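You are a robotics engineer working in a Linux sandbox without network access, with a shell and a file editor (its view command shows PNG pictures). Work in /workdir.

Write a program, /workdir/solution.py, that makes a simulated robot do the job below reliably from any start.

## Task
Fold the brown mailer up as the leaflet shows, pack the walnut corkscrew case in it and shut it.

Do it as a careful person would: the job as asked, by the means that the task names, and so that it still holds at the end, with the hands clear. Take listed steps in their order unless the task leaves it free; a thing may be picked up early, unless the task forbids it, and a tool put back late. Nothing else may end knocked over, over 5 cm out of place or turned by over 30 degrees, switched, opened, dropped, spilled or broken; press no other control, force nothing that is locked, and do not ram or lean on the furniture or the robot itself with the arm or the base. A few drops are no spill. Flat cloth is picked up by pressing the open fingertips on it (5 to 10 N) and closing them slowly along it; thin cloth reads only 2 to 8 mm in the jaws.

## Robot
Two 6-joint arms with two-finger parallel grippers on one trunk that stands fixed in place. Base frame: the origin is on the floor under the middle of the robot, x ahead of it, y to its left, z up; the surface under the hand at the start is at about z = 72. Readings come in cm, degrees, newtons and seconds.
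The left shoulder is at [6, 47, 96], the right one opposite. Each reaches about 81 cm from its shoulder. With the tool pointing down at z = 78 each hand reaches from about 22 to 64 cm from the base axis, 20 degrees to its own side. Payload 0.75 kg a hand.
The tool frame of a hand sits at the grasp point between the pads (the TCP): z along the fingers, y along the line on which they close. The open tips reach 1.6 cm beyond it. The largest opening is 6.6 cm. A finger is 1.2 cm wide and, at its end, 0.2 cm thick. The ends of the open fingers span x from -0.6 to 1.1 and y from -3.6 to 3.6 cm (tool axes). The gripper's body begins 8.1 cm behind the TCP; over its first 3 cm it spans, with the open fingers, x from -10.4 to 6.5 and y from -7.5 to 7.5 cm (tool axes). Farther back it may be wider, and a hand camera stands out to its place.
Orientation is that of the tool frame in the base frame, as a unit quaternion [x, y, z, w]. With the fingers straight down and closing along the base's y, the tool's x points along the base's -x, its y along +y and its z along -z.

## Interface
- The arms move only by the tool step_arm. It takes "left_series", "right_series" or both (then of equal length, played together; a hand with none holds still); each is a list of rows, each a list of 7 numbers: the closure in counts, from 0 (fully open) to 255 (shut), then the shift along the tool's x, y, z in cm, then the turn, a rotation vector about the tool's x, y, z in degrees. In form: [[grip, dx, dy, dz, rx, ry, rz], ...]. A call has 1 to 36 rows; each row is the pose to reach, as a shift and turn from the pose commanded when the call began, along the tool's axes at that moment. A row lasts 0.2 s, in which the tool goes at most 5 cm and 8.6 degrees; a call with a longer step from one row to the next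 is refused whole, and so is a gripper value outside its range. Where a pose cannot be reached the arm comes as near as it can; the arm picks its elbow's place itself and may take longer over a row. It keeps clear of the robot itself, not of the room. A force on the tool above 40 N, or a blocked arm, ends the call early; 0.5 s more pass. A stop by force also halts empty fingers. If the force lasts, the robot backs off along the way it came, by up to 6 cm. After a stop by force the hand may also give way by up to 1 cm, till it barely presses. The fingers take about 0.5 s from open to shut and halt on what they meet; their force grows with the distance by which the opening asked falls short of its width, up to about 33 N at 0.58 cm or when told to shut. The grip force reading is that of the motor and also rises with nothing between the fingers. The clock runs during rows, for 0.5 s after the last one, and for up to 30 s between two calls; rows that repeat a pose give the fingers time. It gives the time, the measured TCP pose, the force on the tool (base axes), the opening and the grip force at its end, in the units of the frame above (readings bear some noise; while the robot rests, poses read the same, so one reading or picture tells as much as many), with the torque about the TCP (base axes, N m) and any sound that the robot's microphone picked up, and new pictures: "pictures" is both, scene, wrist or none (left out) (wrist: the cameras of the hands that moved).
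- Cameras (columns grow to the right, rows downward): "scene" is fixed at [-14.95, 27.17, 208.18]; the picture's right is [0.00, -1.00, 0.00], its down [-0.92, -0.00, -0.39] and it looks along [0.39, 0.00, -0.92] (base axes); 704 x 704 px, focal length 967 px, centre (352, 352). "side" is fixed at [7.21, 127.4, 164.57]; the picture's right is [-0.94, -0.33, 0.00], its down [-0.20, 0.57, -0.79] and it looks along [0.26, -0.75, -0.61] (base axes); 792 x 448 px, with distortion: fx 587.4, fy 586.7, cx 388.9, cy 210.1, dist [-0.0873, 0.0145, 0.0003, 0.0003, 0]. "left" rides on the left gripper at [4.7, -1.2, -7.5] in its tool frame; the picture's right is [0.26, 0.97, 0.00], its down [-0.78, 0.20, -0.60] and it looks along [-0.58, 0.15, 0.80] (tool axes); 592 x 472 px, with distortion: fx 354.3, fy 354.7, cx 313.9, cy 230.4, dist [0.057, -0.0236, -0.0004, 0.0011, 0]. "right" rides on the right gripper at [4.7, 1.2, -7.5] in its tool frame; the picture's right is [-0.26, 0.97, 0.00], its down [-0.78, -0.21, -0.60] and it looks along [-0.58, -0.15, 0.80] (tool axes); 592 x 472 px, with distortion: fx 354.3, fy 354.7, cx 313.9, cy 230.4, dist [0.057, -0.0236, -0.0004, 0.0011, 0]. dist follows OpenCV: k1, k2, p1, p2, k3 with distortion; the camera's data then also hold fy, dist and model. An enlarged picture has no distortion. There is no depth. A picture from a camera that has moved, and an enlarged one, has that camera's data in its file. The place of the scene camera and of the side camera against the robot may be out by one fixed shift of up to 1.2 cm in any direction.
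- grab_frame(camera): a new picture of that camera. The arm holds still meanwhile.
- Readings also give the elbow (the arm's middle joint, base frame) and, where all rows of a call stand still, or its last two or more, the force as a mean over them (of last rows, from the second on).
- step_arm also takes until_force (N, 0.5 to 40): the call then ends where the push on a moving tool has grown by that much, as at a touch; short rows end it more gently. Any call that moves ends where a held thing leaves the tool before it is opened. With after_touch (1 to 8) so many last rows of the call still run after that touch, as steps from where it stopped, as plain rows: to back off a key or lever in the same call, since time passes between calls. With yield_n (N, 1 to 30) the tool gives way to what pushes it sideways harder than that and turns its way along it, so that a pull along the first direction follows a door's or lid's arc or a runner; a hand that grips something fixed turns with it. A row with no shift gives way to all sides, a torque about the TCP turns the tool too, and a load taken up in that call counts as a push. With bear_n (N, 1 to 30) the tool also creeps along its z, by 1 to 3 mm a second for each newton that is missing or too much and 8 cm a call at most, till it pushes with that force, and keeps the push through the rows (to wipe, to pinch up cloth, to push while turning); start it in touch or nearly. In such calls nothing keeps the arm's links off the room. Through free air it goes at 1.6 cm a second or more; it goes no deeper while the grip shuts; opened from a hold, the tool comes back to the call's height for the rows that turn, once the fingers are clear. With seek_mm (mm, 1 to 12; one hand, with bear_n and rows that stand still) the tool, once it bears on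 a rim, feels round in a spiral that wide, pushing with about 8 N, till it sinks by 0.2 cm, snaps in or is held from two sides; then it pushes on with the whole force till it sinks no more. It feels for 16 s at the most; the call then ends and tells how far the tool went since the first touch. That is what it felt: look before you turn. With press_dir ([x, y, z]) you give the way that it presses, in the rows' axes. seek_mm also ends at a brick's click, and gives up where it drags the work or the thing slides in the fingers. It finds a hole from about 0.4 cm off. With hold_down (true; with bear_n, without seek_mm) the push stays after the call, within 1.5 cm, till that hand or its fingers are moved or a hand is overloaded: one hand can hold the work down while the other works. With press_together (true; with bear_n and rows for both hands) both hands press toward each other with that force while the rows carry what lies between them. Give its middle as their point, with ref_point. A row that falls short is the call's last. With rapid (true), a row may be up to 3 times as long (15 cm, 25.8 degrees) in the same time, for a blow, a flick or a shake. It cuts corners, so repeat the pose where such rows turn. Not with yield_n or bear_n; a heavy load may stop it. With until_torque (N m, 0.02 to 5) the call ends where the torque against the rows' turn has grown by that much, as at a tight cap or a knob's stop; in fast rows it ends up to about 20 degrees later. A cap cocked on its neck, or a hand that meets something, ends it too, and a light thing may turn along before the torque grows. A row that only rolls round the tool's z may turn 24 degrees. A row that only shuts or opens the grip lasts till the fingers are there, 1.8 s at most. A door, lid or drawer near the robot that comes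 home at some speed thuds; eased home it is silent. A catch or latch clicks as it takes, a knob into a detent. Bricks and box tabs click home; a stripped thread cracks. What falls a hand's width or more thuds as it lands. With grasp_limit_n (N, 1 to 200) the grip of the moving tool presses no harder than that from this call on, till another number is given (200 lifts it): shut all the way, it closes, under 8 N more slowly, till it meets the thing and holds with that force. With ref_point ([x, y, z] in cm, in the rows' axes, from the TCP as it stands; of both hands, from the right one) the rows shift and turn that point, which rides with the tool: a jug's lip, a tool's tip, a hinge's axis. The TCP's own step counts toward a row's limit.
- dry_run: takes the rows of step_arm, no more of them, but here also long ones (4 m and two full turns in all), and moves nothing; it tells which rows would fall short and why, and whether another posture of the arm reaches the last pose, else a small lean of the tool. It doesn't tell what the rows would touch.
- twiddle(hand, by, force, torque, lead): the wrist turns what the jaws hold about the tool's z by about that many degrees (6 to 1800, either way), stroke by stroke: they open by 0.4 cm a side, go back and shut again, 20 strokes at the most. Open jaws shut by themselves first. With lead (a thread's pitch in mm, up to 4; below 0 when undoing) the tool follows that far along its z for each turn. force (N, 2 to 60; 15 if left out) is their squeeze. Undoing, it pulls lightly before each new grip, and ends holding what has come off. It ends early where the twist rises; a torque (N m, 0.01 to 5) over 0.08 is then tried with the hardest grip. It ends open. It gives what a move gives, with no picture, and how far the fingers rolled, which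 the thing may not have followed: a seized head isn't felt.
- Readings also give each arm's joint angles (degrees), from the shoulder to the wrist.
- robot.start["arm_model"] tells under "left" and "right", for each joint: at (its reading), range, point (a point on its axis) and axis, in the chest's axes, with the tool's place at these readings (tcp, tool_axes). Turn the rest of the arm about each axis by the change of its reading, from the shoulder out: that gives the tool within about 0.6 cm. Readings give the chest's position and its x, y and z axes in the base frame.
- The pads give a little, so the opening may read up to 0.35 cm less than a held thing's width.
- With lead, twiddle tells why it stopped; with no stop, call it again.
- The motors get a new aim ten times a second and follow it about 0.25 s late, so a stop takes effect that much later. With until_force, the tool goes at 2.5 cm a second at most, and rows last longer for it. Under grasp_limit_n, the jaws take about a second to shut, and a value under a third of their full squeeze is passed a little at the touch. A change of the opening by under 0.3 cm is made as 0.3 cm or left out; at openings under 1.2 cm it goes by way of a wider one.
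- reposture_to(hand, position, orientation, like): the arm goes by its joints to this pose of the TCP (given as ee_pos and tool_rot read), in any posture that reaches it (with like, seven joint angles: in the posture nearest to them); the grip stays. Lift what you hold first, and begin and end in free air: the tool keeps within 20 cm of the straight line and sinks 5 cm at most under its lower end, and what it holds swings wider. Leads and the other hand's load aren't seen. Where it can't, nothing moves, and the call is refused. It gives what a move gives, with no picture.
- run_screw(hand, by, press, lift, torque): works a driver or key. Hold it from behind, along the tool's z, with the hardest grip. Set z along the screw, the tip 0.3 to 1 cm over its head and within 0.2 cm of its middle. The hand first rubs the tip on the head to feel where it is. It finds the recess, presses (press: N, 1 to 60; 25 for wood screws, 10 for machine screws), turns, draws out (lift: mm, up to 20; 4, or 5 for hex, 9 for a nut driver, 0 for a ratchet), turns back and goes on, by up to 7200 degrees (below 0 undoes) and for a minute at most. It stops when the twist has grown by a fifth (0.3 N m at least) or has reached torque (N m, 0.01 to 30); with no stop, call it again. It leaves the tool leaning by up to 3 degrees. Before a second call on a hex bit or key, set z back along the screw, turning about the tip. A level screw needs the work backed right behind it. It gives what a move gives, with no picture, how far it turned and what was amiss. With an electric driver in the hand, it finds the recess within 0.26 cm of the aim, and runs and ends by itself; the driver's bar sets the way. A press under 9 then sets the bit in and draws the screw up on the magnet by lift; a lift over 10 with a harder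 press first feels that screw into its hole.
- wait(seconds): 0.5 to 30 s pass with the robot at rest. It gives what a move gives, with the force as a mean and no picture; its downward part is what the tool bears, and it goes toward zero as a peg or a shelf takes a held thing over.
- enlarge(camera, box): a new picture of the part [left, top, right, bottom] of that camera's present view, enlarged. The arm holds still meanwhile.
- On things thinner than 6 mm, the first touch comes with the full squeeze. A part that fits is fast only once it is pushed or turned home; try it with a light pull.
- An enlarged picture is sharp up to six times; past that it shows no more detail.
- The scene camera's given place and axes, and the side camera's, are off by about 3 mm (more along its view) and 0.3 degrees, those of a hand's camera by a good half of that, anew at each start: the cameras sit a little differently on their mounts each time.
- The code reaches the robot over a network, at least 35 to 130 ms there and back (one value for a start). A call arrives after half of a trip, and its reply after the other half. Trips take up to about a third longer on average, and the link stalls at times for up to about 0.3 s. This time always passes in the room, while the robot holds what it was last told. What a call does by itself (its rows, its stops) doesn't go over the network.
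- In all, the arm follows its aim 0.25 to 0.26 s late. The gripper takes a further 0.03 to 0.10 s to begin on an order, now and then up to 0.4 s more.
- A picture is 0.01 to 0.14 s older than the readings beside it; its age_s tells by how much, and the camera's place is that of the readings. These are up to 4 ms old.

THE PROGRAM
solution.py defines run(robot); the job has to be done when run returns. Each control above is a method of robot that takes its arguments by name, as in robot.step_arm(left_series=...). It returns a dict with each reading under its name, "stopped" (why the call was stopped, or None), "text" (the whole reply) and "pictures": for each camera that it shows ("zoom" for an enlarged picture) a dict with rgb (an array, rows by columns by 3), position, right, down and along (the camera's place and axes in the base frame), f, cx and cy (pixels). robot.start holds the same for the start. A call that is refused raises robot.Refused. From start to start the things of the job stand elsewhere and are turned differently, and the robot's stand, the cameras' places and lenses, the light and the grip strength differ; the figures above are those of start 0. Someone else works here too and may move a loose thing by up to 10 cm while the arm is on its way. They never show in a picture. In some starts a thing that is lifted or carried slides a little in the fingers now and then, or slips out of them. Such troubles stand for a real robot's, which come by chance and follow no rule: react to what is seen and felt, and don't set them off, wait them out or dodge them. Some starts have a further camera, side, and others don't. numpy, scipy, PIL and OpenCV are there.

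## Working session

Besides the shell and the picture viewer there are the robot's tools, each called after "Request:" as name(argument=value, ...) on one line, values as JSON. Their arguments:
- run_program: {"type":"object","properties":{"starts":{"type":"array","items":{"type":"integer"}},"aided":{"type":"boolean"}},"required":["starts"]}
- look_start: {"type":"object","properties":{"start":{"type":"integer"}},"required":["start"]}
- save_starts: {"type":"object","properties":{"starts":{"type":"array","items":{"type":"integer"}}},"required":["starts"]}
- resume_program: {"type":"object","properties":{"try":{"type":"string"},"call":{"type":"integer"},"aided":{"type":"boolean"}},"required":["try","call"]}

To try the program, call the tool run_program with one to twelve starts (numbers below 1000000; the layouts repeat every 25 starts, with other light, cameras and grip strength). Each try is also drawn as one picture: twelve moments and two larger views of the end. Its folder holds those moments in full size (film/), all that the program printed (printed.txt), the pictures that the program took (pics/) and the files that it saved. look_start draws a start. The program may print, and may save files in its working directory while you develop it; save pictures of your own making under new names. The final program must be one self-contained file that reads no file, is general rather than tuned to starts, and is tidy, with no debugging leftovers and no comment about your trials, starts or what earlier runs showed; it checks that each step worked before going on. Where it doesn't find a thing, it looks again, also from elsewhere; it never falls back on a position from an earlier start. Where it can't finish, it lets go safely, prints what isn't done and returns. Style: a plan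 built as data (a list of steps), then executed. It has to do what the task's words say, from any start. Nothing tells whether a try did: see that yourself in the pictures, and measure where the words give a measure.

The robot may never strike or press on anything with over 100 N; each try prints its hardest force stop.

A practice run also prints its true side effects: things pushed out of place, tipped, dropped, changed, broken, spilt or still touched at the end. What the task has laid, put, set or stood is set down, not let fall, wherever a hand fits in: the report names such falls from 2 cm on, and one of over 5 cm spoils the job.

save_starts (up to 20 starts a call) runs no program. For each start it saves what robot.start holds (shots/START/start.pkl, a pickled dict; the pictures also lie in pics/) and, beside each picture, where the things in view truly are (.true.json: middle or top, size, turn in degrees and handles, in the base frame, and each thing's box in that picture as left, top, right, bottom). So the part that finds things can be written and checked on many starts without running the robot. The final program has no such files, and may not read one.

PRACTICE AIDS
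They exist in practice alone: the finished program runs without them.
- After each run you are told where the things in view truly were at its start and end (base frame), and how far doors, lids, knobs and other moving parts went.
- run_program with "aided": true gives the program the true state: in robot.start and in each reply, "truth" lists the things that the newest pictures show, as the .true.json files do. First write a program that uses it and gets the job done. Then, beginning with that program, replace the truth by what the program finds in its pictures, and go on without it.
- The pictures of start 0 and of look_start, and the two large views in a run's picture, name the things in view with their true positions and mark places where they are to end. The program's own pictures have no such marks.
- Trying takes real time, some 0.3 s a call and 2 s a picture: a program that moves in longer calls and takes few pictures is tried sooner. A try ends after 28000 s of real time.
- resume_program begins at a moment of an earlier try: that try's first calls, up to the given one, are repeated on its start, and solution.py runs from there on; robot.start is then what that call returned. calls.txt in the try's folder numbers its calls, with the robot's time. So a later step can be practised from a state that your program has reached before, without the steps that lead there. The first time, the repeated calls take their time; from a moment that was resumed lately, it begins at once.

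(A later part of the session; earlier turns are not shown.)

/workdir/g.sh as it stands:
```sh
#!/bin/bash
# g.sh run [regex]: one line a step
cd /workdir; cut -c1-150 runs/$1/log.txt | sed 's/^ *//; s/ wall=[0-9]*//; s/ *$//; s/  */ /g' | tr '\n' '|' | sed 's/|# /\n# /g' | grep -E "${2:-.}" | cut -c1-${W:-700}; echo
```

Request:
run_program(starts=[1,3,6,9,10,13,17,22], aided=true)

```text
start 1: the program ran to its end; ended at 692 s after 328 calls; force stops 3, the hardest at 52 N; side effects: none; picture: runs/061_start1/film.png
truly, at the start (base frame, cm): brown mailer middle [35.9, 11.2, 72.1], turned -110.0 degrees; walnut corkscrew case middle [45.2, -14.8, 73.4], turned 155.0 degrees; brown mailer inside top [36.3, 11.1, 72.3], turned -110.0 degrees; brown mailer left outer wall middle [39.8, 21.7, 72.1], turned to -0.0 degrees (shut 90.0, open 0.0); brown mailer left wall top middle [40.8, 24.3, 72.1], turned to -0.0 degrees (shut 90.0, open 0.0); brown mailer left front ear middle [32.7, 23.8, 72.1], turned to -0.0 degrees (shut 90.0, open 0.0); brown mailer left back ear middle [46.6, 18.6, 72.1], turned to 0.0 degrees (shut 90.0, open 0.0); brown mailer front wall middle [28.9, 13.8, 72.1], turned to 0.0 degrees (shut 90.0, open 0.0); brown mailer left inner wall middle [41.7, 26.8, 72.1], turned to 0.0 degrees (shut 90.0, open 0.0); brown mailer back wall middle [43.0, 8.6, 72.1], turned to -0.0 degrees (shut 90.0, open 0.0); brown mailer left lid wing middle [53.3, 14.8, 72.1], turned to 0.0 degrees (shut 90.0, open 0.0); brown mailer lid middle [49.9, 6.0, 72.1], turned to -0.0 degrees (shut 90.0, open 0.0); brown mailer right outer wall middle [32.0, 0.6, 72.1], turned to -0.0 degrees (shut 90.0, open 0.0); brown mailer right front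 ear middle [25.2, 3.7, 72.1], turned to -0.0 degrees (shut 90.0, open 0.0); brown mailer right back ear middle [39.1, -1.4, 72.1], turned to 0.0 degrees (shut 90.0, open 0.0); brown mailer right inner wall middle [30.1, -4.4, 72.1], turned to 0.0 degrees (shut 90.0, open 0.0)
truly, at the end (base frame, cm): brown mailer middle [39.1, 2.7, 72.1], turned -87.0 degrees; walnut corkscrew case middle [61.2, -19.3, 73.4], turned -180.0 degrees; brown mailer inside top [39.5, 2.7, 72.3], turned -87.0 degrees; brown mailer left lid wing middle [43.9, 12.4, 82.0], turned to -0.2 degrees (shut 90.0, open 0.0); brown mailer left inner wall middle [38.1, 19.3, 72.3], turned to 0.8 degrees (shut 90.0, open 0.0); brown mailer tuck flap middle [44.2, 3.0, 88.9], turned to 0.8 degrees (shut 90.0, open 0.0); brown mailer left wall top middle [38.2, 16.6, 72.2], turned to 1.0 degrees (shut 90.0, open 0.0); brown mailer left front ear middle [35.4, 10.6, 74.6], turned to 99.5 degrees (shut 90.0, open 0.0); grooved oak batten middle [43.0, 59.0, 81.1], turned -90.0 degrees; brown mailer left outer wall middle [38.4, 13.9, 72.2], turned to 0.4 degrees (shut 90.0, open 0.0); brown mailer right lid wing middle [45.1, -6.4, 82.0], turned to 0.0 degrees (shut 90.0, open 0.0); brown mailer left back ear middle [41.7, 11.3, 74.6], turned to 91.4 degrees (shut 90.0, open 0.0); brown mailer right wall top middle [39.8, -9.8, 75.7], turned to 43.2 degrees (shut 90.0, open 0.0); brown mailer right inner wall middle [39.7, -7.8, 77.1], turned to 66.2 degrees (shut 90.0, open 0.0); brown mailer lid middle [44.5, 3.0, 81.9], turned to 7.5 degrees (shut 90.0, open 0.0); grooved oak batten middle [50.0, 59.0, 81.1], turned -90.0 degrees
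truly, parts that move: brown mailer left outer wall turns from 90 (shut) to 0 (open) degrees: -0 at the start, -0 to 3.4 on the way, 0.4 at the end; brown mailer left wall top turns from 90 (shut) to 0 (open) degrees: -0 at the start, -0 to 1.2 on the way, 1 at the end; brown mailer left front ear turns from 90 (shut) to 0 (open) degrees: -0 at the start, -19.7 to 168.8 on the way, 99.5 at the end; brown mailer left back ear turns from 90 (shut) to 0 (open) degrees: 0 at the start, -33.5 to 155.5 on the way, 91.4 at the end; brown mailer front wall turns from 90 (shut) to 0 (open) degrees: 0 at the start, 0 to 143.2 on the way, 85.1 at the end; brown mailer left inner wall turns from 90 (shut) to 0 (open) degrees: 0 at the start, 0 to 0.9 on the way, 0.8 at the end; brown mailer back wall turns from 90 (shut) to 0 (open) degrees: -0 at the start, -0 to 149.8 on the way, 84.6 at the end; brown mailer left lid wing turns from 90 (shut) to 0 (open) degrees: 0 at the start, -0.2 to 7.7 on the way, -0.2 at the end
roll in the right inner wall: stopped in row 6 (right hand): the force on the tool passed its limit at 52 N (the readings are from after the stop); the commanded pose is now the measured one
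roll in the right inner wall: stopped in row 4 (right hand): the force on the tool passed its limit at 40 N (the readings are from after the stop); the commanded pose is now the measured one
roll in the right inner wall: stopped in row 5 (right hand): the force on the tool passed its limit at 40 N (the readings are from after the stop); the commanded pose is now the measured one

start 3: the program ran to its end; ended at 435 s after 227 calls; force stops 0; side effects: none; picture: runs/061_start3/film.png
truly, at the start (base frame, cm): brown mailer middle [37.5, 12.0, 72.1], turned -67.0 degrees; walnut corkscrew case middle [50.6, -14.5, 73.4], turned -172.0 degrees; brown mailer inside top [37.9, 12.2, 72.3], turned -67.0 degrees; brown mailer left back ear middle [40.1, 24.8, 72.1], turned to 0.0 degrees (shut 90.0, open 0.0); brown mailer left lid wing middle [47.6, 26.6, 72.1], turned to 0.0 degrees (shut 90.0, open 0.0); brown mailer left outer wall middle [33.1, 22.3, 72.1], turned to -0.0 degrees (shut 90.0, open 0.0); brown mailer left wall top middle [32.0, 24.9, 72.1], turned to -0.0 degrees (shut 90.0, open 0.0); brown mailer back wall middle [44.5, 15.0, 72.1], turned to -0.0 degrees (shut 90.0, open 0.0); brown mailer left inner wall middle [31.0, 27.3, 72.1], turned to 0.0 degrees (shut 90.0, open 0.0); brown mailer lid middle [51.3, 17.9, 72.1], turned to -0.0 degrees (shut 90.0, open 0.0); brown mailer right front ear middle [34.9, -0.7, 72.1], turned to -0.0 degrees (shut 90.0, open 0.0); brown mailer tuck flap middle [57.7, 20.7, 72.1], turned to 0.0 degrees (shut 90.0, open 0.0); brown mailer left front ear middle [26.5, 18.9, 72.1], turned to -0.0 degrees (shut 90.0, open 0.0); brown mailer right inner wall middle [44.1, -3.3, 72.1],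 turned to 0.0 degrees (shut 90.0, open 0.0); brown mailer right wall top middle [43.1, -0.8, 72.1], turned to 0.0 degrees (shut 90.0, open 0.0); brown mailer right outer wall middle [42.0, 1.7, 72.1], turned to -0.0 degrees (shut 90.0, open 0.0)
truly, at the end (base frame, cm): brown mailer middle [37.7, 7.5, 72.1], turned -69.0 degrees; walnut corkscrew case middle [60.8, -19.1, 73.4], turned 180.0 degrees; brown mailer inside top [38.0, 7.7, 72.3], turned -69.0 degrees; brown mailer left lid wing middle [38.4, 17.9, 81.8], turned to 1.3 degrees (shut 90.0, open 0.0); brown mailer tuck flap middle [40.0, 8.4, 88.4], turned to -0.0 degrees (shut 90.0, open 0.0); brown mailer left inner wall middle [31.8, 23.1, 72.2], turned to 0.0 degrees (shut 90.0, open 0.0); brown mailer left back ear middle [39.0, 19.5, 74.4], turned to -0.8 degrees (shut 90.0, open 0.0); brown mailer left wall top middle [32.7, 20.6, 72.2], turned to 0.1 degrees (shut 90.0, open 0.0); brown mailer lid middle [41.8, 9.1, 81.7], turned to 25.0 degrees (shut 90.0, open 0.0); brown mailer left outer wall middle [33.7, 18.1, 72.2], turned to 0.1 degrees (shut 90.0, open 0.0); grooved oak batten middle [48.0, 54.0, 81.1], turned -90.0 degrees; brown mailer left front ear middle [26.9, 14.9, 72.2], turned to 0.7 degrees (shut 90.0, open 0.0); oval beech biscuit middle [29.9, 56.6, 73.7], turned -90.0 degrees; oval beech biscuit middle [34.3, 56.6, 73.7], turned -90.0 degrees; oval beech biscuit middle [38.7, 56.6, 73.7], turned -90.0 degrees; grooved oak batten middle [55.0, 54.0, 81.1], turned -90.0 degrees
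truly, parts that move: brown mailer left back ear turns from 90 (shut) to 0 (open) degrees: 0 at the start, -14.7 to 0.5 on the way, -0.8 at the end; brown mailer left lid wing turns from 90 (shut) to 0 (open) degrees: 0 at the start, 0 to 8.7 on the way, 1.3 at the end; brown mailer left outer wall turns from 90 (shut) to 0 (open) degrees: -0 at the start, -0 to 1 on the way, 0.1 at the end; brown mailer left wall top turns from 90 (shut) to 0 (open) degrees: -0 at the start, -0.1 to 0.1 on the way, 0.1 at the end; brown mailer back wall turns from 90 (shut) to 0 (open) degrees: -0 at the start, -0 to 143.2 on the way, 81.4 at the end; brown mailer left inner wall turns from 90 (shut) to 0 (open) degrees: 0 at the start, 0 to 0 on the way, 0 at the end; brown mailer lid turns from 90 (shut) to 0 (open) degrees: -0 at the start, -0 to 50.8 on the way, 25 at the end; brown mailer right front ear turns from 90 (shut) to 0 (open) degrees: -0 at the start, -0 to 1.4 on the way, 1.2 at the end

start 6: the program ran to its end; ended at 777 s after 380 calls; force stops 3, the hardest at 48 N; side effects: none; picture: runs/061_start6/film.png
truly, at the start (base frame, cm): brown mailer middle [36.1, 21.1, 72.1], turned -90.0 degrees; walnut corkscrew case middle [56.8, -0.1, 73.4], turned -151.0 degrees; brown mailer inside top [36.5, 21.1, 72.3], turned -90.0 degrees; brown mailer right inner wall middle [36.3, 4.5, 72.1], turned to 0.0 degrees (shut 90.0, open 0.0); brown mailer right wall top middle [36.2, 7.1, 72.1], turned to 0.0 degrees (shut 90.0, open 0.0); brown mailer right outer wall middle [36.2, 9.9, 72.1], turned to -0.0 degrees (shut 90.0, open 0.0); brown mailer right front ear middle [28.8, 10.4, 72.1], turned to -0.0 degrees (shut 90.0, open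 0.0); brown mailer right back ear middle [43.6, 10.5, 72.1], turned to 0.0 degrees (shut 90.0, open 0.0); brown mailer left outer wall middle [36.0, 32.4, 72.1], turned to -0.0 degrees (shut 90.0, open 0.0); brown mailer left wall top middle [36.0, 35.1, 72.1], turned to -0.0 degrees (shut 90.0, open 0.0); brown mailer left inner wall middle [36.0, 37.8, 72.1], turned to 0.0 degrees (shut 90.0, open 0.0); brown mailer left back ear middle [43.5, 31.9, 72.1], turned to 0.0 degrees (shut 90.0, open 0.0); brown mailer left front ear middle [28.6, 31.8, 72.1], turned to -0.0 degrees (shut 90.0, open 0.0); brown mailer back wall middle [43.7, 21.2, 72.1], turned to -0.0 degrees (shut 90.0, open 0.0); brown mailer right lid wing middle [51.3, 11.8, 72.1], turned to 0.0 degrees (shut 90.0, open 0.0); brown mailer left lid wing middle [51.1, 30.6, 72.1], turned to 0.0 degrees (shut 90.0, open 0.0)
truly, at the end (base frame, cm): brown mailer middle [39.0, 2.0, 72.1], turned -87.0 degrees; walnut corkscrew case middle [60.3, -9.2, 73.4], turned -160.0 degrees; brown mailer inside top [39.4, 2.1, 72.3], turned -87.0 degrees; brown mailer left lid wing middle [44.1, 11.7, 82.0], turned to -0.5 degrees (shut 90.0, open 0.0); brown mailer left inner wall middle [38.2, 18.7, 72.3], turned to 0.7 degrees (shut 90.0, open 0.0); brown mailer right lid wing middle [44.9, -7.1, 82.0], turned to -0.0 degrees (shut 90.0, open 0.0); brown mailer right inner wall middle [39.4, -8.6, 77.6], turned to 35.0 degrees (shut 90.0, open 0.0); brown mailer tuck flap middle [44.2, 2.3, 88.9], turned to 0.8 degrees (shut 90.0, open 0.0); brown mailer left wall top middle [38.4, 16.0, 72.2], turned to 1.0 degrees (shut 90.0, open 0.0); brown mailer right wall top middle [39.5, -10.3, 75.7], turned to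 59.7 degrees (shut 90.0, open 0.0); brown mailer left front ear middle [35.6, 10.1, 74.5], turned to 98.3 degrees (shut 90.0, open 0.0); brown mailer left outer wall middle [38.5, 13.3, 72.2], turned to 0.3 degrees (shut 90.0, open 0.0); brown mailer left back ear middle [41.8, 10.5, 74.6], turned to 94.2 degrees (shut 90.0, open 0.0); brown mailer right outer wall middle [39.4, -8.6, 73.7], turned to 41.1 degrees (shut 90.0, open 0.0); brown mailer right front ear middle [36.3, -6.4, 74.5], turned to 95.8 degrees (shut 90.0, open 0.0); brown mailer lid middle [44.5, 2.3, 81.9], turned to 7.4 degrees (shut 90.0, open 0.0)
truly, parts that move: brown mailer right inner wall turns from 90 (shut) to 0 (open) degrees: 0 at the start, 0 to 119.6 on the way, 35 at the end; brown mailer right wall top turns from 90 (shut) to 0 (open) degrees: 0 at the start, -0.7 to 98.7 on the way, 59.7 at the end; brown mailer right outer wall turns from 90 (shut) to 0 (open) degrees: -0 at the start, -0.4 to 91 on the way, 41.1 at the end; brown mailer right front ear turns from 90 (shut) to 0 (open) degrees: -0 at the start, -45.8 to 162 on the way, 95.8 at the end; brown mailer right back ear turns from 90 (shut) to 0 (open) degrees: 0 at the start, -33.9 to 160.2 on the way, 94.6 at the end; brown mailer left outer wall turns from 90 (shut) to 0 (open) degrees: -0 at the start, -0 to 2.9 on the way, 0.3 at the end; brown mailer left wall top turns from 90 (shut) to 0 (open) degrees: -0 at the start, -0.1 to 1.2 on the way, 1 at the end; brown mailer left inner wall turns from 90 (shut) to 0 (open) degrees: 0 at the start, 0 to 0.8 on the way, 0.7 at the end
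roll in the right inner wall: stopped in row 6 (right hand): the force on the tool passed its limit at 48 N (the readings are from after the stop); the commanded pose is now the measured one
roll in the right inner wall: stopped in row 6 (right hand): the force on the tool passed its limit at 47 N (the readings are from after the stop); the commanded pose is now the measured one
roll in the right inner wall: stopped in row 6 (right hand): the force on the tool passed its limit at 40 N (the readings are from after the stop); the commanded pose is now the measured one

start 9: the program ran to its end; ended at 236 s after 147 calls; force stops 1, the hardest at 40 N; side effects: none; picture: runs/061_start9/film.png
truly, at the start (base frame, cm): brown mailer middle [37.6, 7.9, 72.1], turned 12.0 degrees; walnut corkscrew case middle [44.0, -13.7, 73.4], turned -29.0 degrees; brown mailer inside top [37.5, 8.3, 72.3], turned 12.0 degrees; brown mailer right lid wing middle [43.7, 24.6, 72.1], turned to 0.0 degrees (shut 90.0, open 0.0); brown mailer lid middle [34.5, 22.5, 72.1], turned to -0.0 degrees (shut 90.0, open 0.0); brown mailer tuck flap middle [33.1, 29.4, 72.1], turned to 0.0 degrees (shut 90.0, open 0.0); brown mailer right back ear middle [46.5, 17.4, 72.1], turned to 0.0 degrees (shut 90.0, open 0.0); brown mailer back wall middle [36.0, 15.3, 72.1], turned to -0.0 degrees (shut 90.0, open 0.0); brown mailer left front ear middle [28.7, -1.6, 72.1], turned to -0.0 degrees (shut 90.0, open 0.0); brown mailer right outer wall middle [48.6, 10.2, 72.1], turned to -0.0 degrees (shut 90.0, open 0.0); brown mailer right wall top middle [51.3, 10.8, 72.1], turned to 0.0 degrees (shut 90.0, open 0.0); brown mailer front wall middle [39.2, 0.5, 72.1],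 turned to 0.0 degrees (shut 90.0, open 0.0); brown mailer left lid wing middle [25.3, 20.7, 72.1], turned to 0.0 degrees (shut 90.0, open 0.0); brown mailer right inner wall middle [53.9, 11.4, 72.1], turned to 0.0 degrees (shut 90.0, open 0.0); brown mailer left back ear middle [25.6, 12.9, 72.1], turned to 0.0 degrees (shut 90.0, open 0.0); brown mailer left outer wall middle [26.6, 5.5, 72.1], turned to -0.0 degrees (shut 90.0, open 0.0)
truly, at the end (base frame, cm): brown mailer middle [36.5, 4.2, 72.1], turned -68.0 degrees; walnut corkscrew case middle [60.7, -18.7, 73.4], turned 0.0 degrees; brown mailer inside top [36.9, 4.3, 72.3], turned -68.0 degrees; brown mailer left inner wall middle [30.4, 19.7, 72.2], turned to -0.0 degrees (shut 90.0, open 0.0); brown mailer left wall top middle [31.3, 17.2, 72.2], turned to -0.0 degrees (shut 90.0, open 0.0); brown mailer left outer wall middle [32.4, 14.7, 72.2], turned to 0.1 degrees (shut 90.0, open 0.0); brown mailer left back ear middle [39.5, 16.9, 72.2], turned to 0.4 degrees (shut 90.0, open 0.0); grooved oak batten middle [43.0, 59.0, 81.1], turned -90.0 degrees; brown mailer left front ear middle [25.7, 11.4, 72.2], turned to 0.1 degrees (shut 90.0, open 0.0); brown mailer left lid wing middle [47.0, 18.5, 72.2], turned to 0.4 degrees (shut 90.0, open 0.0); grooved oak batten middle [50.0, 59.0, 81.1], turned -90.0 degrees; brown mailer right front ear middle [33.5, -8.5, 72.2], turned to 0.3 degrees (shut 90.0, open 0.0); brown mailer right inner wall middle [42.6, -11.3, 72.2], turned to 0.2 degrees (shut 90.0, open 0.0); oval beech biscuit middle [29.3, 61.6, 73.7], turned -90.0 degrees; oval beech biscuit middle [24.9, 61.6, 73.7], turned -90.0 degrees; oval beech biscuit middle [33.7, 61.6, 73.7],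 turned -90.0 degrees
truly, parts that move: brown mailer right lid wing turns from 90 (shut) to 0 (open) degrees: 0 at the start, 0 to 0.4 on the way, 0.4 at the end; brown mailer lid turns from 90 (shut) to 0 (open) degrees: -0 at the start, -0 to 0.1 on the way, 0 at the end; brown mailer tuck flap turns from 90 (shut) to 0 (open) degrees: 0 at the start, 0 to 0.3 on the way, 0.3 at the end; brown mailer right back ear turns from 90 (shut) to 0 (open) degrees: 0 at the start, 0 to 0.4 on the way, 0.4 at the end; brown mailer back wall turns from 90 (shut) to 0 (open) degrees: -0 at the start, -0.1 to -0 on the way, 0 at the end; brown mailer left front ear turns from 90 (shut) to 0 (open) degrees: -0 at the start, -0 to 0.1 on the way, 0.1 at the end; brown mailer right outer wall turns from 90 (shut) to 0 (open) degrees: -0 at the start, -0 to 0.2 on the way, 0.2 at the end; brown mailer right wall top turns from 90 (shut) to 0 (open) degrees: 0 at the start, -0.3 to 0.3 on the way, -0.2 at the end
set the mailer square for the front and back walls: stopped in row 2 (right hand): the force on the tool passed its limit at 40 N (the readings are from after the stop); the commanded pose is now the measured one

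start 10: the program ran to its end; ended at 550 s after 301 calls; force stops 0; side effects: none; picture: runs/061_start10/film.png
truly, at the start (base frame, cm): brown mailer middle [28.2, -6.7, 72.1], turned -71.0 degrees; walnut corkscrew case middle [61.0, -13.0, 73.4], turned -160.0 degrees; brown mailer inside top [28.6, -6.5, 72.3], turned -71.0 degrees; brown mailer right inner wall middle [33.5, -22.4, 72.1], turned to 0.0 degrees (shut 90.0, open 0.0); brown mailer right wall top middle [32.6, -19.9, 72.1], turned to 0.0 degrees (shut 90.0, open 0.0); brown mailer right outer wall middle [31.8, -17.3, 72.1], turned to -0.0 degrees (shut 90.0, open 0.0); brown mailer left back ear middle [31.8, 5.8, 72.1], turned to 0.0 degrees (shut 90.0, open 0.0); brown mailer left lid wing middle [39.5, 7.1, 72.1], turned to 0.0 degrees (shut 90.0, open 0.0); brown mailer right back ear middle [38.6, -14.4, 72.1], turned to 0.0 degrees (shut 90.0, open 0.0); brown mailer right front ear middle [24.6, -19.2, 72.1], turned to -0.0 degrees (shut 90.0, open 0.0); brown mailer left outer wall middle [24.6, 4.0, 72.1], turned to -0.0 degrees (shut 90.0, open 0.0); brown mailer left wall top middle [23.7, 6.6, 72.1], turned to -0.0 degrees (shut 90.0, open 0.0); brown mailer left inner wall middle [22.9, 9.1, 72.1], turned to 0.0 degrees (shut 90.0, open 0.0); brown mailer back wall middle [35.3, -4.2, 72.1], turned to -0.0 degrees (shut 90.0, open 0.0); brown mailer lid middle [42.3, -1.9, 72.1], turned to -0.0 degrees (shut 90.0, open 0.0); brown mailer right lid wing middle [45.5, -10.8, 72.1], turned to 0.0 degrees (shut 90.0, open 0.0)
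truly, at the end (base frame, cm): brown mailer middle [35.6, 6.3, 72.1], turned -65.0 degrees; walnut corkscrew case middle [61.0, -13.0, 73.4], turned -160.0 degrees; brown mailer inside top [36.0, 6.4, 72.3], turned -65.0 degrees; brown mailer left lid wing middle [35.1, 16.4, 81.7], turned to 1.3 degrees (shut 90.0, open 0.0); grooved oak batten middle [38.0, 49.0, 81.1], turned -90.0 degrees; grooved oak batten middle [45.0, 49.0, 81.1], turned -90.0 degrees; brown mailer tuck flap middle [37.1, 6.9, 88.3], turned to -1.2 degrees (shut 90.0, open 0.0); brown mailer left inner wall middle [28.6, 21.3, 72.2], turned to 0.0 degrees (shut 90.0, open 0.0); brown mailer left back ear middle [36.2, 18.3, 74.4], turned to -7.1 degrees (shut 90.0, open 0.0); oval beech biscuit middle [28.7, 51.6, 73.7], turned -90.0 degrees; brown mailer left wall top middle [29.7, 18.9, 72.2], turned to 0.0 degrees (shut 90.0, open 0.0); oval beech biscuit middle [24.3, 51.6, 73.7], turned -90.0 degrees; oval beech biscuit middle [33.1, 51.6, 73.7], turned -90.0 degrees; brown mailer lid middle [39.2, 7.9, 81.6], turned to 24.4 degrees (shut 90.0, open 0.0); oval beech biscuit middle [19.9, 51.6, 73.7], turned -90.0 degrees; brown mailer left outer wall middle [30.9, 16.4, 72.2], turned to 0.1 degrees (shut 90.0, open 0.0)
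truly, parts that move: brown mailer right inner wall turns from 90 (shut) to 0 (open) degrees: 0 at the start, 0 to 1 on the way, 0.2 at the end; brown mailer right wall top turns from 90 (shut) to 0 (open) degrees: 0 at the start, -0.8 to 0 on the way, -0.3 at the end; brown mailer right outer wall turns from 90 (shut) to 0 (open) degrees: -0 at the start, -0.1 to 0.9 on the way, 0.6 at the end; brown mailer left back ear turns from 90 (shut) to 0 (open) degrees: 0 at the start, -20.7 to 0.2 on the way, -7.1 at the end; brown mailer left lid wing turns from 90 (shut) to 0 (open) degrees: 0 at the start, 0 to 8.4 on the way, 1.3 at the end; brown mailer right back ear turns from 90 (shut) to 0 (open) degrees: 0 at the start, -20.7 to 0.1 on the way, -7.1 at the end; brown mailer right front ear turns from 90 (shut) to 0 (open) degrees: -0 at the start, -0 to 1.4 on the way, 1.2 at the end; brown mailer left outer wall turns from 90 (shut) to 0 (open) degrees: -0 at the start, -0 to 0.5 on the way, 0.1 at the end
raise the front wall: a pose was out of reach
raise the front wall: a pose was out of reach
raise the front wall: a pose was out of reach

start 13: the program ran to its end; ended at 698 s after 337 calls; force stops 3, the hardest at 48 N; side effects: none; picture: runs/061_start13/film.png
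truly, at the start (base frame, cm): brown mailer middle [34.7, 7.7, 72.1], turned -81.0 degrees; walnut corkscrew case middle [55.5, -11.3, 73.4], turned 104.0 degrees; brown mailer inside top [35.1, 7.7, 72.3], turned -81.0 degrees; brown mailer left back ear middle [40.4, 19.4, 72.1], turned to 0.0 degrees (shut 90.0, open 0.0); brown mailer left lid wing middle [48.1, 19.3, 72.1], turned to 0.0 degrees (shut 90.0, open 0.0); brown mailer left inner wall middle [32.2, 24.1, 72.1], turned to 0.0 degrees (shut 90.0, open 0.0); brown mailer left wall top middle [32.6, 21.5, 72.1], turned to -0.0 degrees (shut 90.0, open 0.0); brown mailer left outer wall middle [33.0, 18.8, 72.1], turned to -0.0 degrees (shut 90.0, open 0.0); brown mailer back wall middle [42.1, 8.8, 72.1], turned to -0.0 degrees (shut 90.0, open 0.0); brown mailer lid middle [49.4, 9.9, 72.1], turned to -0.0 degrees (shut 90.0, open 0.0); brown mailer right inner wall middle [37.2, -8.8, 72.1], turned to 0.0 degrees (shut 90.0, open 0.0); brown mailer left front ear middle [25.7, 17.1, 72.1], turned to -0.0 degrees (shut 90.0, open 0.0); brown mailer right wall top middle [36.8, -6.1, 72.1], turned to 0.0 degrees (shut 90.0, open 0.0); brown mailer right front ear middle [29.0, -4.0, 72.1], turned to -0.0 degrees (shut 90.0, open 0.0); brown mailer tuck flap middle [56.4, 11.0, 72.1], turned to 0.0 degrees (shut 90.0, open 0.0); brown mailer right outer wall middle [36.4, -3.4, 72.1], turned to -0.0 degrees (shut 90.0, open 0.0)
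truly, at the end (base frame, cm): brown mailer middle [38.5, 2.6, 72.1], turned -88.0 degrees; walnut corkscrew case middle [60.9, -19.4, 73.4], turned -1.0 degrees; brown mailer inside top [38.9, 2.7, 72.3], turned -88.0 degrees; brown mailer left lid wing middle [43.4, 12.2, 82.0], turned to 0.0 degrees (shut 90.0, open 0.0); brown mailer left inner wall middle [37.9, 19.3, 72.3], turned to 0.8 degrees (shut 90.0, open 0.0); grooved oak batten middle [43.0, 59.0, 81.1], turned -90.0 degrees; brown mailer tuck flap middle [43.3, 2.8, 88.9], turned to 0.8 degrees (shut 90.0, open 0.0); brown mailer right lid wing middle [44.0, -6.6, 82.0], turned to 0.0 degrees (shut 90.0, open 0.0); brown mailer left wall top middle [38.0, 16.6, 72.2], turned to 1.0 degrees (shut 90.0, open 0.0); brown mailer right wall top middle [38.9, -9.9, 75.6], turned to 42.1 degrees (shut 90.0, open 0.0); brown mailer right inner wall middle [38.8, -7.8, 77.0], turned to 69.8 degrees (shut 90.0, open 0.0); brown mailer left front ear middle [35.1, 10.7, 74.5], turned to 97.2 degrees (shut 90.0, open 0.0); brown mailer left outer wall middle [38.0, 13.9, 72.2], turned to 0.4 degrees (shut 90.0, open 0.0); brown mailer left back ear middle [41.3, 11.1, 74.6], turned to 93.9 degrees (shut 90.0, open 0.0); grooved oak batten middle [50.0, 59.0, 81.1], turned -90.0 degrees; brown mailer right outer wall middle [38.8, -8.0, 73.7], turned to 40.9 degrees (shut 90.0, open 0.0)
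truly, parts that move: brown mailer left back ear turns from 90 (shut) to 0 (open) degrees: 0 at the start, -33.5 to 159.4 on the way, 93.9 at the end; brown mailer left lid wing turns from 90 (shut) to 0 (open) degrees: 0 at the start, 0 to 8.9 on the way, 0 at the end; brown mailer left inner wall turns from 90 (shut) to 0 (open) degrees: 0 at the start, 0 to 0.9 on the way, 0.8 at the end; brown mailer left wall top turns from 90 (shut) to 0 (open) degrees: -0 at the start, -0.1 to 1.2 on the way, 1 at the end; brown mailer left outer wall turns from 90 (shut) to 0 (open) degrees: -0 at the start, -0 to 3.1 on the way, 0.4 at the end; brown mailer back wall turns from 90 (shut) to 0 (open) degrees: -0 at the start, -0.1 to 149.8 on the way, 85.7 at the end; brown mailer lid turns from 90 (shut) to 0 (open) degrees: -0 at the start, -0 to 20.1 on the way, 7.1 at the end; brown mailer right inner wall turns from 90 (shut) to 0 (open) degrees: 0 at the start, 0 to 119.4 on the way, 69.8 at the end
roll in the right inner wall: stopped in row 5 (right hand): the force on the tool passed its limit at 44 N (the readings are from after the stop); the commanded pose is now the measured one
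roll in the right inner wall: stopped in row 5 (right hand): the force on the tool passed its limit at 45 N (the readings are from after the stop); the commanded pose is now the measured one
roll in the right inner wall: stopped in row 6 (right hand): the force on the tool passed its limit at 48 N (the readings are from after the stop); the commanded pose is now the measured one

start 17: the program ran to its end; ended at 827 s after 412 calls; force stops 3, the hardest at 49 N; side effects: none; picture: runs/061_start17/film.png
truly, at the start (base frame, cm): brown mailer middle [40.1, 27.0, 72.1], turned -83.0 degrees; walnut corkscrew case middle [50.1, 1.7, 73.4], turned 177.0 degrees; brown mailer inside top [40.5, 27.0, 72.3], turned -83.0 degrees; brown mailer left inner wall middle [38.2, 43.5, 72.1], turned to 0.0 degrees (shut 90.0, open 0.0); brown mailer left wall top middle [38.5, 40.9, 72.1], turned to -0.0 degrees (shut 90.0, open 0.0); brown mailer left outer wall middle [38.8, 38.1, 72.1], turned to -0.0 degrees (shut 90.0, open 0.0); brown mailer left front ear middle [31.5, 36.8, 72.1], turned to -0.0 degrees (shut 90.0, open 0.0); brown mailer left back ear middle [46.3, 38.4, 72.1], turned to 0.0 degrees (shut 90.0, open 0.0); brown mailer front wall middle [32.6, 26.1, 72.1], turned to 0.0 degrees (shut 90.0, open 0.0); grooved oak batten middle [48.0, 69.0, 81.1], turned -90.0 degrees; brown mailer left lid wing middle [54.0, 38.0, 72.1], turned to 0.0 degrees (shut 90.0, open 0.0); brown mailer back wall middle [47.6, 27.8, 72.1], turned to -0.0 degrees (shut 90.0, open 0.0); grooved oak batten middle [55.0, 69.0, 81.1], turned -90.0 degrees; brown mailer lid middle [55.0, 28.7, 72.1], turned to -0.0 degrees (shut 90.0, open 0.0); oval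 beech biscuit middle [34.3, 71.6, 73.7], turned -90.0 degrees; oval beech biscuit middle [38.7, 71.6, 73.7], turned -90.0 degrees
truly, at the end (base frame, cm): brown mailer middle [38.0, 3.1, 72.1], turned -89.0 degrees; walnut corkscrew case middle [59.8, -9.4, 73.4], turned -161.0 degrees; brown mailer inside top [38.4, 3.1, 72.3], turned -89.0 degrees; brown mailer left lid wing middle [43.1, 12.6, 82.0], turned to 0.1 degrees (shut 90.0, open 0.0); brown mailer left inner wall middle [37.7, 19.8, 72.3], turned to 0.7 degrees (shut 90.0, open 0.0); brown mailer right inner wall middle [38.2, -8.6, 77.7], turned to 6.8 degrees (shut 90.0, open 0.0); brown mailer right lid wing middle [43.5, -6.2, 82.0], turned to 0.1 degrees (shut 90.0, open 0.0); brown mailer tuck flap middle [43.0, 3.2, 88.9], turned to 0.8 degrees (shut 90.0, open 0.0); brown mailer left wall top middle [37.7, 17.1, 72.2], turned to 1.0 degrees (shut 90.0, open 0.0); brown mailer left front ear middle [34.8, 11.4, 74.5], turned to 93.3 degrees (shut 90.0, open 0.0); brown mailer right wall top middle [38.2, -9.6, 75.2], turned to 70.8 degrees (shut 90.0, open 0.0); brown mailer left outer wall middle [37.8, 14.4, 72.2], turned to 0.7 degrees (shut 90.0, open 0.0); brown mailer left back ear middle [40.9, 11.6, 74.6], turned to 92.1 degrees (shut 90.0, open 0.0); brown mailer right outer wall middle [38.2, -7.7, 73.5], turned to 33.9 degrees (shut 90.0, open 0.0); brown mailer right front ear middle [35.1, -5.2, 74.5], turned to 96.5 degrees (shut 90.0, open 0.0); brown mailer lid middle [43.3, 3.2, 81.9], turned to 6.8 degrees (shut 90.0, open 0.0)
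truly, parts that move: brown mailer left inner wall turns from 90 (shut) to 0 (open) degrees: 0 at the start, -0.1 to 0.9 on the way, 0.7 at the end; brown mailer left wall top turns from 90 (shut) to 0 (open) degrees: -0 at the start, -0.1 to 1.2 on the way, 1 at the end; brown mailer left outer wall turns from 90 (shut) to 0 (open) degrees: -0 at the start, -0 to 2.9 on the way, 0.7 at the end; brown mailer left front ear turns from 90 (shut) to 0 (open) degrees: -0 at the start, -43.5 to 162.7 on the way, 93.3 at the end; brown mailer left back ear turns from 90 (shut) to 0 (open) degrees: 0 at the start, -34.7 to 156.5 on the way, 92.1 at the end; brown mailer front wall turns from 90 (shut) to 0 (open) degrees: 0 at the start, 0 to 150.4 on the way, 88.6 at the end; brown mailer left lid wing turns from 90 (shut) to 0 (open) degrees: 0 at the start, 0 to 7.6 on the way, 0.1 at the end; brown mailer back wall turns from 90 (shut) to 0 (open) degrees: -0 at the start, -0.3 to 150.1 on the way, 85.6 at the end
roll in the right inner wall: stopped in row 5 (right hand): the force on the tool passed its limit at 47 N (the readings are from after the stop); the commanded pose is now the measured one
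roll in the right inner wall: stopped in row 6 (right hand): the force on the tool passed its limit at 42 N (the readings are from after the stop); the commanded pose is now the measured one
roll in the right inner wall: stopped in row 6 (right hand): the force on the tool passed its limit at 49 N (the readings are from after the stop); the commanded pose is now the measured one

start 22: the program ran to its end; ended at 700 s after 348 calls; force stops 3, the hardest at 46 N; side effects: none; picture: runs/061_start22/film.png
truly, at the start (base frame, cm): brown mailer middle [30.2, 14.0, 72.1], turned -95.0 degrees; walnut corkscrew case middle [43.4, -14.2, 73.4], turned 23.0 degrees; brown mailer inside top [30.6, 13.9, 72.3], turned -95.0 degrees; brown mailer left back ear middle [38.6, 23.9, 72.1], turned to 0.0 degrees (shut 90.0, open 0.0); brown mailer left lid wing middle [46.1, 21.9, 72.1], turned to 0.0 degrees (shut 90.0, open 0.0); brown mailer left wall top middle [31.5, 27.9, 72.1], turned to -0.0 degrees (shut 90.0, open 0.0); brown mailer left outer wall middle [31.2, 25.2, 72.1], turned to -0.0 degrees (shut 90.0, open 0.0); brown mailer left inner wall middle [31.8, 30.5, 72.1], turned to 0.0 degrees (shut 90.0, open 0.0); brown mailer back wall middle [37.7, 13.3, 72.1], turned to -0.0 degrees (shut 90.0, open 0.0); brown mailer lid middle [45.1, 12.6, 72.1], turned to -0.0 degrees (shut 90.0, open 0.0); brown mailer right inner wall middle [28.6, -2.6, 72.1], turned to 0.0 degrees (shut 90.0, open 0.0); mailer leaflet middle [60.6, 43.2, 85.3], turned -86.0 degrees; brown mailer right wall top middle [28.8, 0.1, 72.1], turned to 0.0 degrees (shut 90.0, open 0.0); brown mailer left front ear middle [23.8, 25.3, 72.1], turned to -0.0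 degrees (shut 90.0, open 0.0); brown mailer tuck flap middle [52.0, 11.9, 72.1], turned to 0.0 degrees (shut 90.0, open 0.0); brown mailer right back ear middle [36.5, 2.6, 72.1], turned to 0.0 degrees (shut 90.0, open 0.0)
truly, at the end (base frame, cm): brown mailer middle [38.1, 1.7, 72.1], turned -87.0 degrees; walnut corkscrew case middle [61.2, -20.1, 73.4], turned -1.0 degrees; brown mailer inside top [38.5, 1.7, 72.3], turned -87.0 degrees; grooved oak batten middle [38.0, 54.0, 81.1], turned -90.0 degrees; brown mailer left lid wing middle [42.8, 11.3, 82.0], turned to 0.1 degrees (shut 90.0, open 0.0); grooved oak batten middle [45.0, 54.0, 81.1], turned -90.0 degrees; brown mailer left inner wall middle [37.4, 18.3, 72.3], turned to 0.8 degrees (shut 90.0, open 0.0); brown mailer right lid wing middle [43.6, -7.5, 82.0], turned to 0.1 degrees (shut 90.0, open 0.0); brown mailer tuck flap middle [42.7, 1.8, 88.9], turned to 0.9 degrees (shut 90.0, open 0.0); brown mailer left wall top middle [37.5, 15.6, 72.2], turned to 1.0 degrees (shut 90.0, open 0.0); brown mailer right wall top middle [38.7, -10.8, 75.7], turned to 39.9 degrees (shut 90.0, open 0.0); brown mailer right inner wall middle [38.6, -8.9, 77.1], turned to 69.4 degrees (shut 90.0, open 0.0); brown mailer left front ear middle [34.7, 9.7, 74.5], turned to 98.1 degrees (shut 90.0, open 0.0); oval beech biscuit middle [28.7, 56.6, 73.7], turned -90.0 degrees; brown mailer left outer wall middle [37.6, 12.9, 72.2], turned to 0.4 degrees (shut 90.0, open 0.0); oval beech biscuit middle [33.1, 56.6, 73.7], turned -90.0 degrees
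truly, parts that move: brown mailer left back ear turns from 90 (shut) to 0 (open) degrees: 0 at the start, -35.4 to 156.9 on the way, 92.3 at the end; brown mailer left lid wing turns from 90 (shut) to 0 (open) degrees: 0 at the start, 0 to 7.7 on the way, 0.1 at the end; brown mailer left wall top turns from 90 (shut) to 0 (open) degrees: -0 at the start, -0 to 1.3 on the way, 1 at the end; brown mailer left outer wall turns from 90 (shut) to 0 (open) degrees: -0 at the start, -0 to 3.3 on the way, 0.4 at the end; brown mailer left inner wall turns from 90 (shut) to 0 (open) degrees: 0 at the start, 0 to 0.9 on the way, 0.8 at the end; brown mailer back wall turns from 90 (shut) to 0 (open) degrees: -0 at the start, -0.2 to 150.3 on the way, 86.5 at the end; brown mailer lid turns from 90 (shut) to 0 (open) degrees: -0 at the start, -0 to 20.3 on the way, 7.4 at the end; brown mailer right inner wall turns from 90 (shut) to 0 (open) degrees: 0 at the start, 0 to 118.8 on the way, 69.4 at the end
roll in the right inner wall: stopped in row 5 (right hand): the force on the tool passed its limit at 46 N (the readings are from after the stop); the commanded pose is now the measured one
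roll in the right inner wall: stopped in row 4 (right hand): the force on the tool passed its limit at 40 N (the readings are from after the stop); the commanded pose is now the measured one
roll in the right inner wall: stopped in row 5 (right hand): the force on the tool passed its limit at 40 N (the readings are from after the stop); the commanded pose is now the measured one
```

```bash
cd /workdir; W=520 ./g.sh 061_start1 "right outer|roll in|upright" | head -4; echo; W=600 ./g.sh 060_start0 "right outer|roll in|upright" | head -3; echo; W=330 ./g.sh 061_start9 "square" ; echo; W=400 ./g.sh 061_start3 "square|back wall" | head -12
```

```text
# raise the back wall t=248 call=136|held R(0.1 -0.1 -0.0) g6.6 F17 B=39 @34.8,4.7 -87|upright L(-0.0 -0.2 -0.2) g0.0 F17 H(0.1 -0.1 -0.1) B=114 lid=7 @34.7,4.7 -87|over L(0.7 -1.0 1.2) g0.0 F27 H(0.1 -0.0 -0.1) B=143 lbe=-10 lid=21 rbe=-10 @34.7,4.7 -87|off H(0.1 -0.1 -0.1) B=89 F=81 lbe=-14 lid=9 rbe=-14 @34.6,4.7 -87|=> lbe=-14 lid=9 @34.6,4.7 -87
# raise the right outer wall t=467 call=223|gripped L(0.1 -0.0 0.0) g0.2 F17 B=76 F=90 rbe=93 rfe=93 @37.7,2.3 -86|tilted L(0.1 -0.1 -0.2) g0.2 F13 B=76 lo=3 rfe=93 @37.7,2.3 -86 t6|under R(0.8 0.6 -0.1) g2.0 F12 H(-0.6 0.2 1.2) B=76 lo=3 rbe=93 rfe=93 @38.0,2.8 -85 t6|down R(-0.2 0.2 0.3) g2.0 F8 H(-0.5 0.3 -0.1) B=76 F=91 rbe=93 rfe=93 ri=12 ro=14 rt=13 @38.0,3.0 -86|up R(-0.5 -0.7 0.1) g2.0 F11 H(-0.3 0.3 -0.1) B=76 F=90 rbe=93 rfe=93 ri=5 ro=90 rt=6 @38.1,2.7 -86|over R(-0.1 -0.3 0.2) g2.0 F16 H(-0.3 0.3 -0.1) 
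# roll in the right inner wall t=512 call=242|gripped L(0.1 0.0 0.1) g0.2 F14 B=77 F=88 rbe=93 rfe=93 ro=50 @38.1,2.5 -84|t160 R(-0.1 0.4 0.3) g2.3 F6 H(0.0 -0.0 0.1) B=79 F=88 rbe=91 rfe=93 ri=95 ro=89 rt=64 @38.1,2.6 -84|clamp R(0.4 0.5 0.5) g0.9 F22 H(0.0 0.0 0.1) B=80 F=88 rbe=90 rfe=90 ri=113 ro=90 rt=66 @38.1,2.6 -84|rock R(-0.3 0.5 0.4) g1.0 F22 H(0.0 0.0 0.1) B=80 F=88 rbe=90 rfe=90 ri=118 ro=90 rt=62 @38.1,2.6 -84|rock R(-0.0 0.3 0.4) g0.9 F15 H(0.1 -0.1 0.1) B=81 F=88 rbe=90 rfe=90 ri=117 ro=90 rt=62 @38.
# roll in the right inner wall t=564 call=267|gripped L(0.0 0.1 0.0) g0.2 F15 B=80 F=88 rbe=87 ro=52 @37.9,2.4 -84|TXT stopped in row 6 (right hand): the force on the tool passed its limit at 52 N (the readings are from after the stop); the commanded pose is|FAIL <run_path>.Failed: stopped in row 6 (right hand): the force on the tool passed its limit at 52 N (the readings are from after the stop); the c|=> @37.9,2.3 -84

# raise the back wall t=221 call=121|held R(0.1 -0.1 0.0) g6.6 F22 B=38 @34.7,4.8 -90|upright L(-0.0 -0.2 -0.2) g0.0 F16 H(0.1 -0.1 -0.0) B=114 lid=8 @34.6,4.8 -90|over L(0.5 -1.2 1.3) g0.0 F28 H(0.1 -0.0 -0.0) B=142 lbe=-9 lid=21 rbe=-9 @34.7,4.8 -90|off H(0.1 -0.1 0.0) B=88 F=85 lbe=-13 lid=9 rbe=-13 @34.6,4.8 -89|=> F=85 lbe=-13 lid=9 @34.6,4.8 -89
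# set the back wall upright t=390 call=188|nudged R(-0.1 0.4 0.0) g0.0 F16 H(-0.0 -0.1 0.1) B=93 @37.7,2.6 -88 t2|off H(-0.0 -0.1 0.1) B=88 @37.7,2.6 -88|=> B=88 @37.7,2.6 -88
# raise the right outer wall t=402 call=196|tilted L(-0.1 -0.1 -0.2) g0.2 F14 @37.7,2.8 -87 t6|under R(0.5 0.7 -0.1) g2.0 F10 H(-0.8 0.2 1.2) @38.0,3.2 -87 t6|down R(-0.2 0.1 0.1) g2.0 F9 H(-0.5 0.3 0.0) F=91 ri=11 ro=16 rt=12 @38.0,3.1 -87|up R(-0.4 -0.7 0.2) g2.0 F9 H(-0.4 0.2 0.0) ri=6 ro=89 rt=7 @38.0,3.0 -87|over R(-0.0 -0.2 0.1) g2.0 F13 H(-0.4 0.3 0.0) rbe=96 ri=9 ro=91 rt=72 @38.0,3.0 -87|off H(-0.3 0.3 0.0) ro=51 rt=41 @38.1,2.9 -87|=> ro=51 @38.1,2.9 -87

# set the mailer square for the front and back walls t=54 call=49|rubbed L(0.1 -0.0 0.3) g0.0 F20 R(1.7 -0.4 1.2) g0.0 F17 @37.7,4.1 -19|rubbed L(0.5 -0.1 0.3) g0.0 F8 R(1.7 -0.9 1.2) g0.0 F28 @37.7,4.1 -19|rubbed L(0.8 -0.0 0.3) g0.0 F11 R(1.7 -1.0 1.2) g0.0 F28 @37.7,4.5 -19|=> @37.7,4.5 -19
# set the mailer square for the front and back walls t=77 call=61|rubbed L(0.4 0.3 0.5) g0.0 F19 R(1.9 0.4 1.0) g0.0 F14 @36.6,3.4 -54|rubbed L(0.6 0.3 0.5) g0.0 F15 R(2.3 0.2 1.0) g0.0 F12 @36.5,3.4 -54|rubbed L(0.6 0.3 0.5) g0.0 F15 R(2.6 -0.1 1.0) g0.0 F21 @36.4,3.5 -54|=> @36.4,3.6 -54
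# set the mailer square for the front and back walls t=100 call=73|rubbed L(0.5 -1.2 0.7) g0.0 F18 R(1.6 1.0 0.4) g0.0 F13 @37.8,3.9 -56|rubbed L(0.6 -1.4 0.7) g0.0 F16 R(2.1 0.5 0.4) g0.0 F25 @37.9,4.0 -56|TXT stopped in row 2 (right hand): the force on the tool passed its limit at 40 N (the readings are from after the stop); t
# set the mailer square for the front and back walls t=128 call=88|rubbed L(0.6 0.2 0.7) g0.0 F14 R(1.5 0.9 0.5) g0.0 F13 @37.5,4.0 -58|rubbed L(0.6 -0.0 0.7) g0.0 F13 R(2.1 0.5 0.5) g0.0 F24 @37.4,4.1 -58|rubbed L(0.6 -0.3 0.7) g0.0 F6 R(2.7 0.1 0.4) g0.0 F34 @37.4,4.1 -59|=> @37.4,4.1 -59
# set the mailer square for the front and back walls t=150 call=100|rubbed L(0.5 0.1 0.7) g0.0 F8 R(1.2 1.2 0.5) g0.0 F12 @37.3,4.1 -60|rubbed L(0.6 0.2 0.7) g0.0 F6 R(1.4 0.8 0.5) g0.0 F18 @37.3,4.1 -60|rubbed L(0.8 0.3 0.7) g0.0 F9 R(1.6 0.4 0.5) g0.0 F28 @37.3,4.1 -60|=> @37.3,4.1 -60
# set the mailer square for the front and back walls t=172 call=112|rubbed L(0.1 0.2 0.7) g0.0 F3 R(1.2 1.4 0.5) g0.0 F12 @36.9,4.2 -63|rubbed L(0.0 0.0 0.7) g0.0 F21 R(0.1 0.7 0.5) g0.0 F7 @37.0,4.1 -63|rubbed L(-0.0 -0.1 0.7) g0.0 F20 R(-1.0 -0.2 0.4) g0.0 F22 @37.1,4.0 -63|=> @37.1,4.0 -63
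# set the mailer square for the front and back walls t=194 call=124|rubbed L(0.5 -0.1 0.8) g0.0 F4 R(0.8 1.3 0.5) g0.0 F13 @36.8,4.0 -65|rubbed L(0.4 -0.4 0.8) g0.0 F10 R(-0.5 0.4 0.5) g0.0 F9 @36.8,4.1 -65|rubbed L(0.4 -0.7 0.7) g0.0 F18 R(-1.7 -0.5 0.4) g0.0 F23 @36.8,4.0 -65|=> @36.8,4.0 -65
# set the mailer square for the front and back walls t=216 call=136|rubbed L(0.4 -0.1 0.8) g0.0 F11 R(0.9 1.3 0.5) g0.0 F13 @36.5,4.1 -68|rubbed L(0.2 -0.3 0.8) g0.0 F15 R(-0.4 0.4 0.5) g0.0 F8 @36.5,4.2 -68|rubbed L(0.1 -0.5 0.7) g0.0 F23 R(-1.6 -0.6 0.5) g0.0 F16 @36.5,4.1 -68|=> @36.5,4.2 -68|LEFT ['set the mailer square for 


# move the case out of the way of the front and back walls t=39 call=37|took R(-0.2 0.2 0.1) g4.8 F5 @37.5,12.0 -67|set R(-0.2 0.2 0.1) g6.6 F14 @37.5,12.0 -67|=> @37.5,12.0 -67
# set the mailer square for the front and back walls t=55 call=49|rubbed L(0.1 1.1 0.6) g0.0 F17 R(0.1 1.1 1.0) g0.0 F12 @35.6,6.2 -83|rubbed L(0.3 1.1 0.7) g0.0 F13 R(0.6 0.9 1.0) g0.0 F18 @35.6,6.2 -83|rubbed L(0.4 0.9 0.6) g0.0 F15 R(1.0 0.7 1.0) g0.0 F26 @35.5,6.2 -83|=> @35.5,6.2 -82
# raise the back wall t=231 call=124|held R(0.2 0.0 -0.1) g6.6 F20 B=38 @35.3,5.9 -82|upright L(-0.1 -0.2 -0.0) g0.0 F15 H(0.2 0.0 -0.1) B=114 lid=8 @35.2,5.9 -81 t1|over L(0.4 -1.5 0.1) g0.0 F11 H(0.2 0.1 -0.1) B=141 lbe=-8 lid=51 rbe=-8 @35.2,5.9 -81|off H(0.2 0.1 -0.1) B=86 lid=27 @35.3,5.9 -82|=> lid=26 @35.1,5.8 -81
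# set the mailer square for the ears and side walls t=273 call=140|gripped R(0.7 -0.5 -1.5) g0.0 F4 B=86 @36.4,6.7 -74|=> @36.4,6.7 -74
# set the mailer square for the ears and side walls t=294 call=151|gripped R(0.8 -0.7 -1.7) g0.0 F5 B=81 @37.7,7.5 -69|=> @37.7,7.5 -69
# set the mailer square for the ears and side walls t=314 call=162|gripped R(0.8 -0.7 -1.8) g0.0 F4 B=81 @37.7,7.5 -69|=> @37.7,7.5 -69
# set the mailer square for the ears and side walls t=334 call=173|gripped R(0.8 -0.9 -1.8) g0.0 F5 B=81 @37.7,7.5 -69|=> @37.7,7.5 -69
# set the mailer square for the ears and side walls t=354 call=184|gripped R(0.8 -0.8 -1.8) g0.0 F4 B=81 @37.7,7.5 -69|=> @37.7,7.5 -69
# set the mailer square for the ears and side walls t=374 call=195|gripped R(0.9 -0.8 -1.8) g0.0 F4 B=81 @37.7,7.5 -69|=> @37.7,7.5 -69
# set the mailer square for the ears and side walls t=395 call=206|gripped R(0.9 -0.7 -1.9) g0.0 F5 B=81 @37.7,7.5 -69|=> @37.7,7.5 -69
# set the mailer square for the ears and side walls t=416 call=217|gripped R(0.9 -0.7 -1.9) g0.0 F4 B=81 @37.7,7.5 -69|=> @37.7,7.5 -69|LEFT ['set the mailer square for the ears and side walls', 'fold in the left back ear'] t=435|
```

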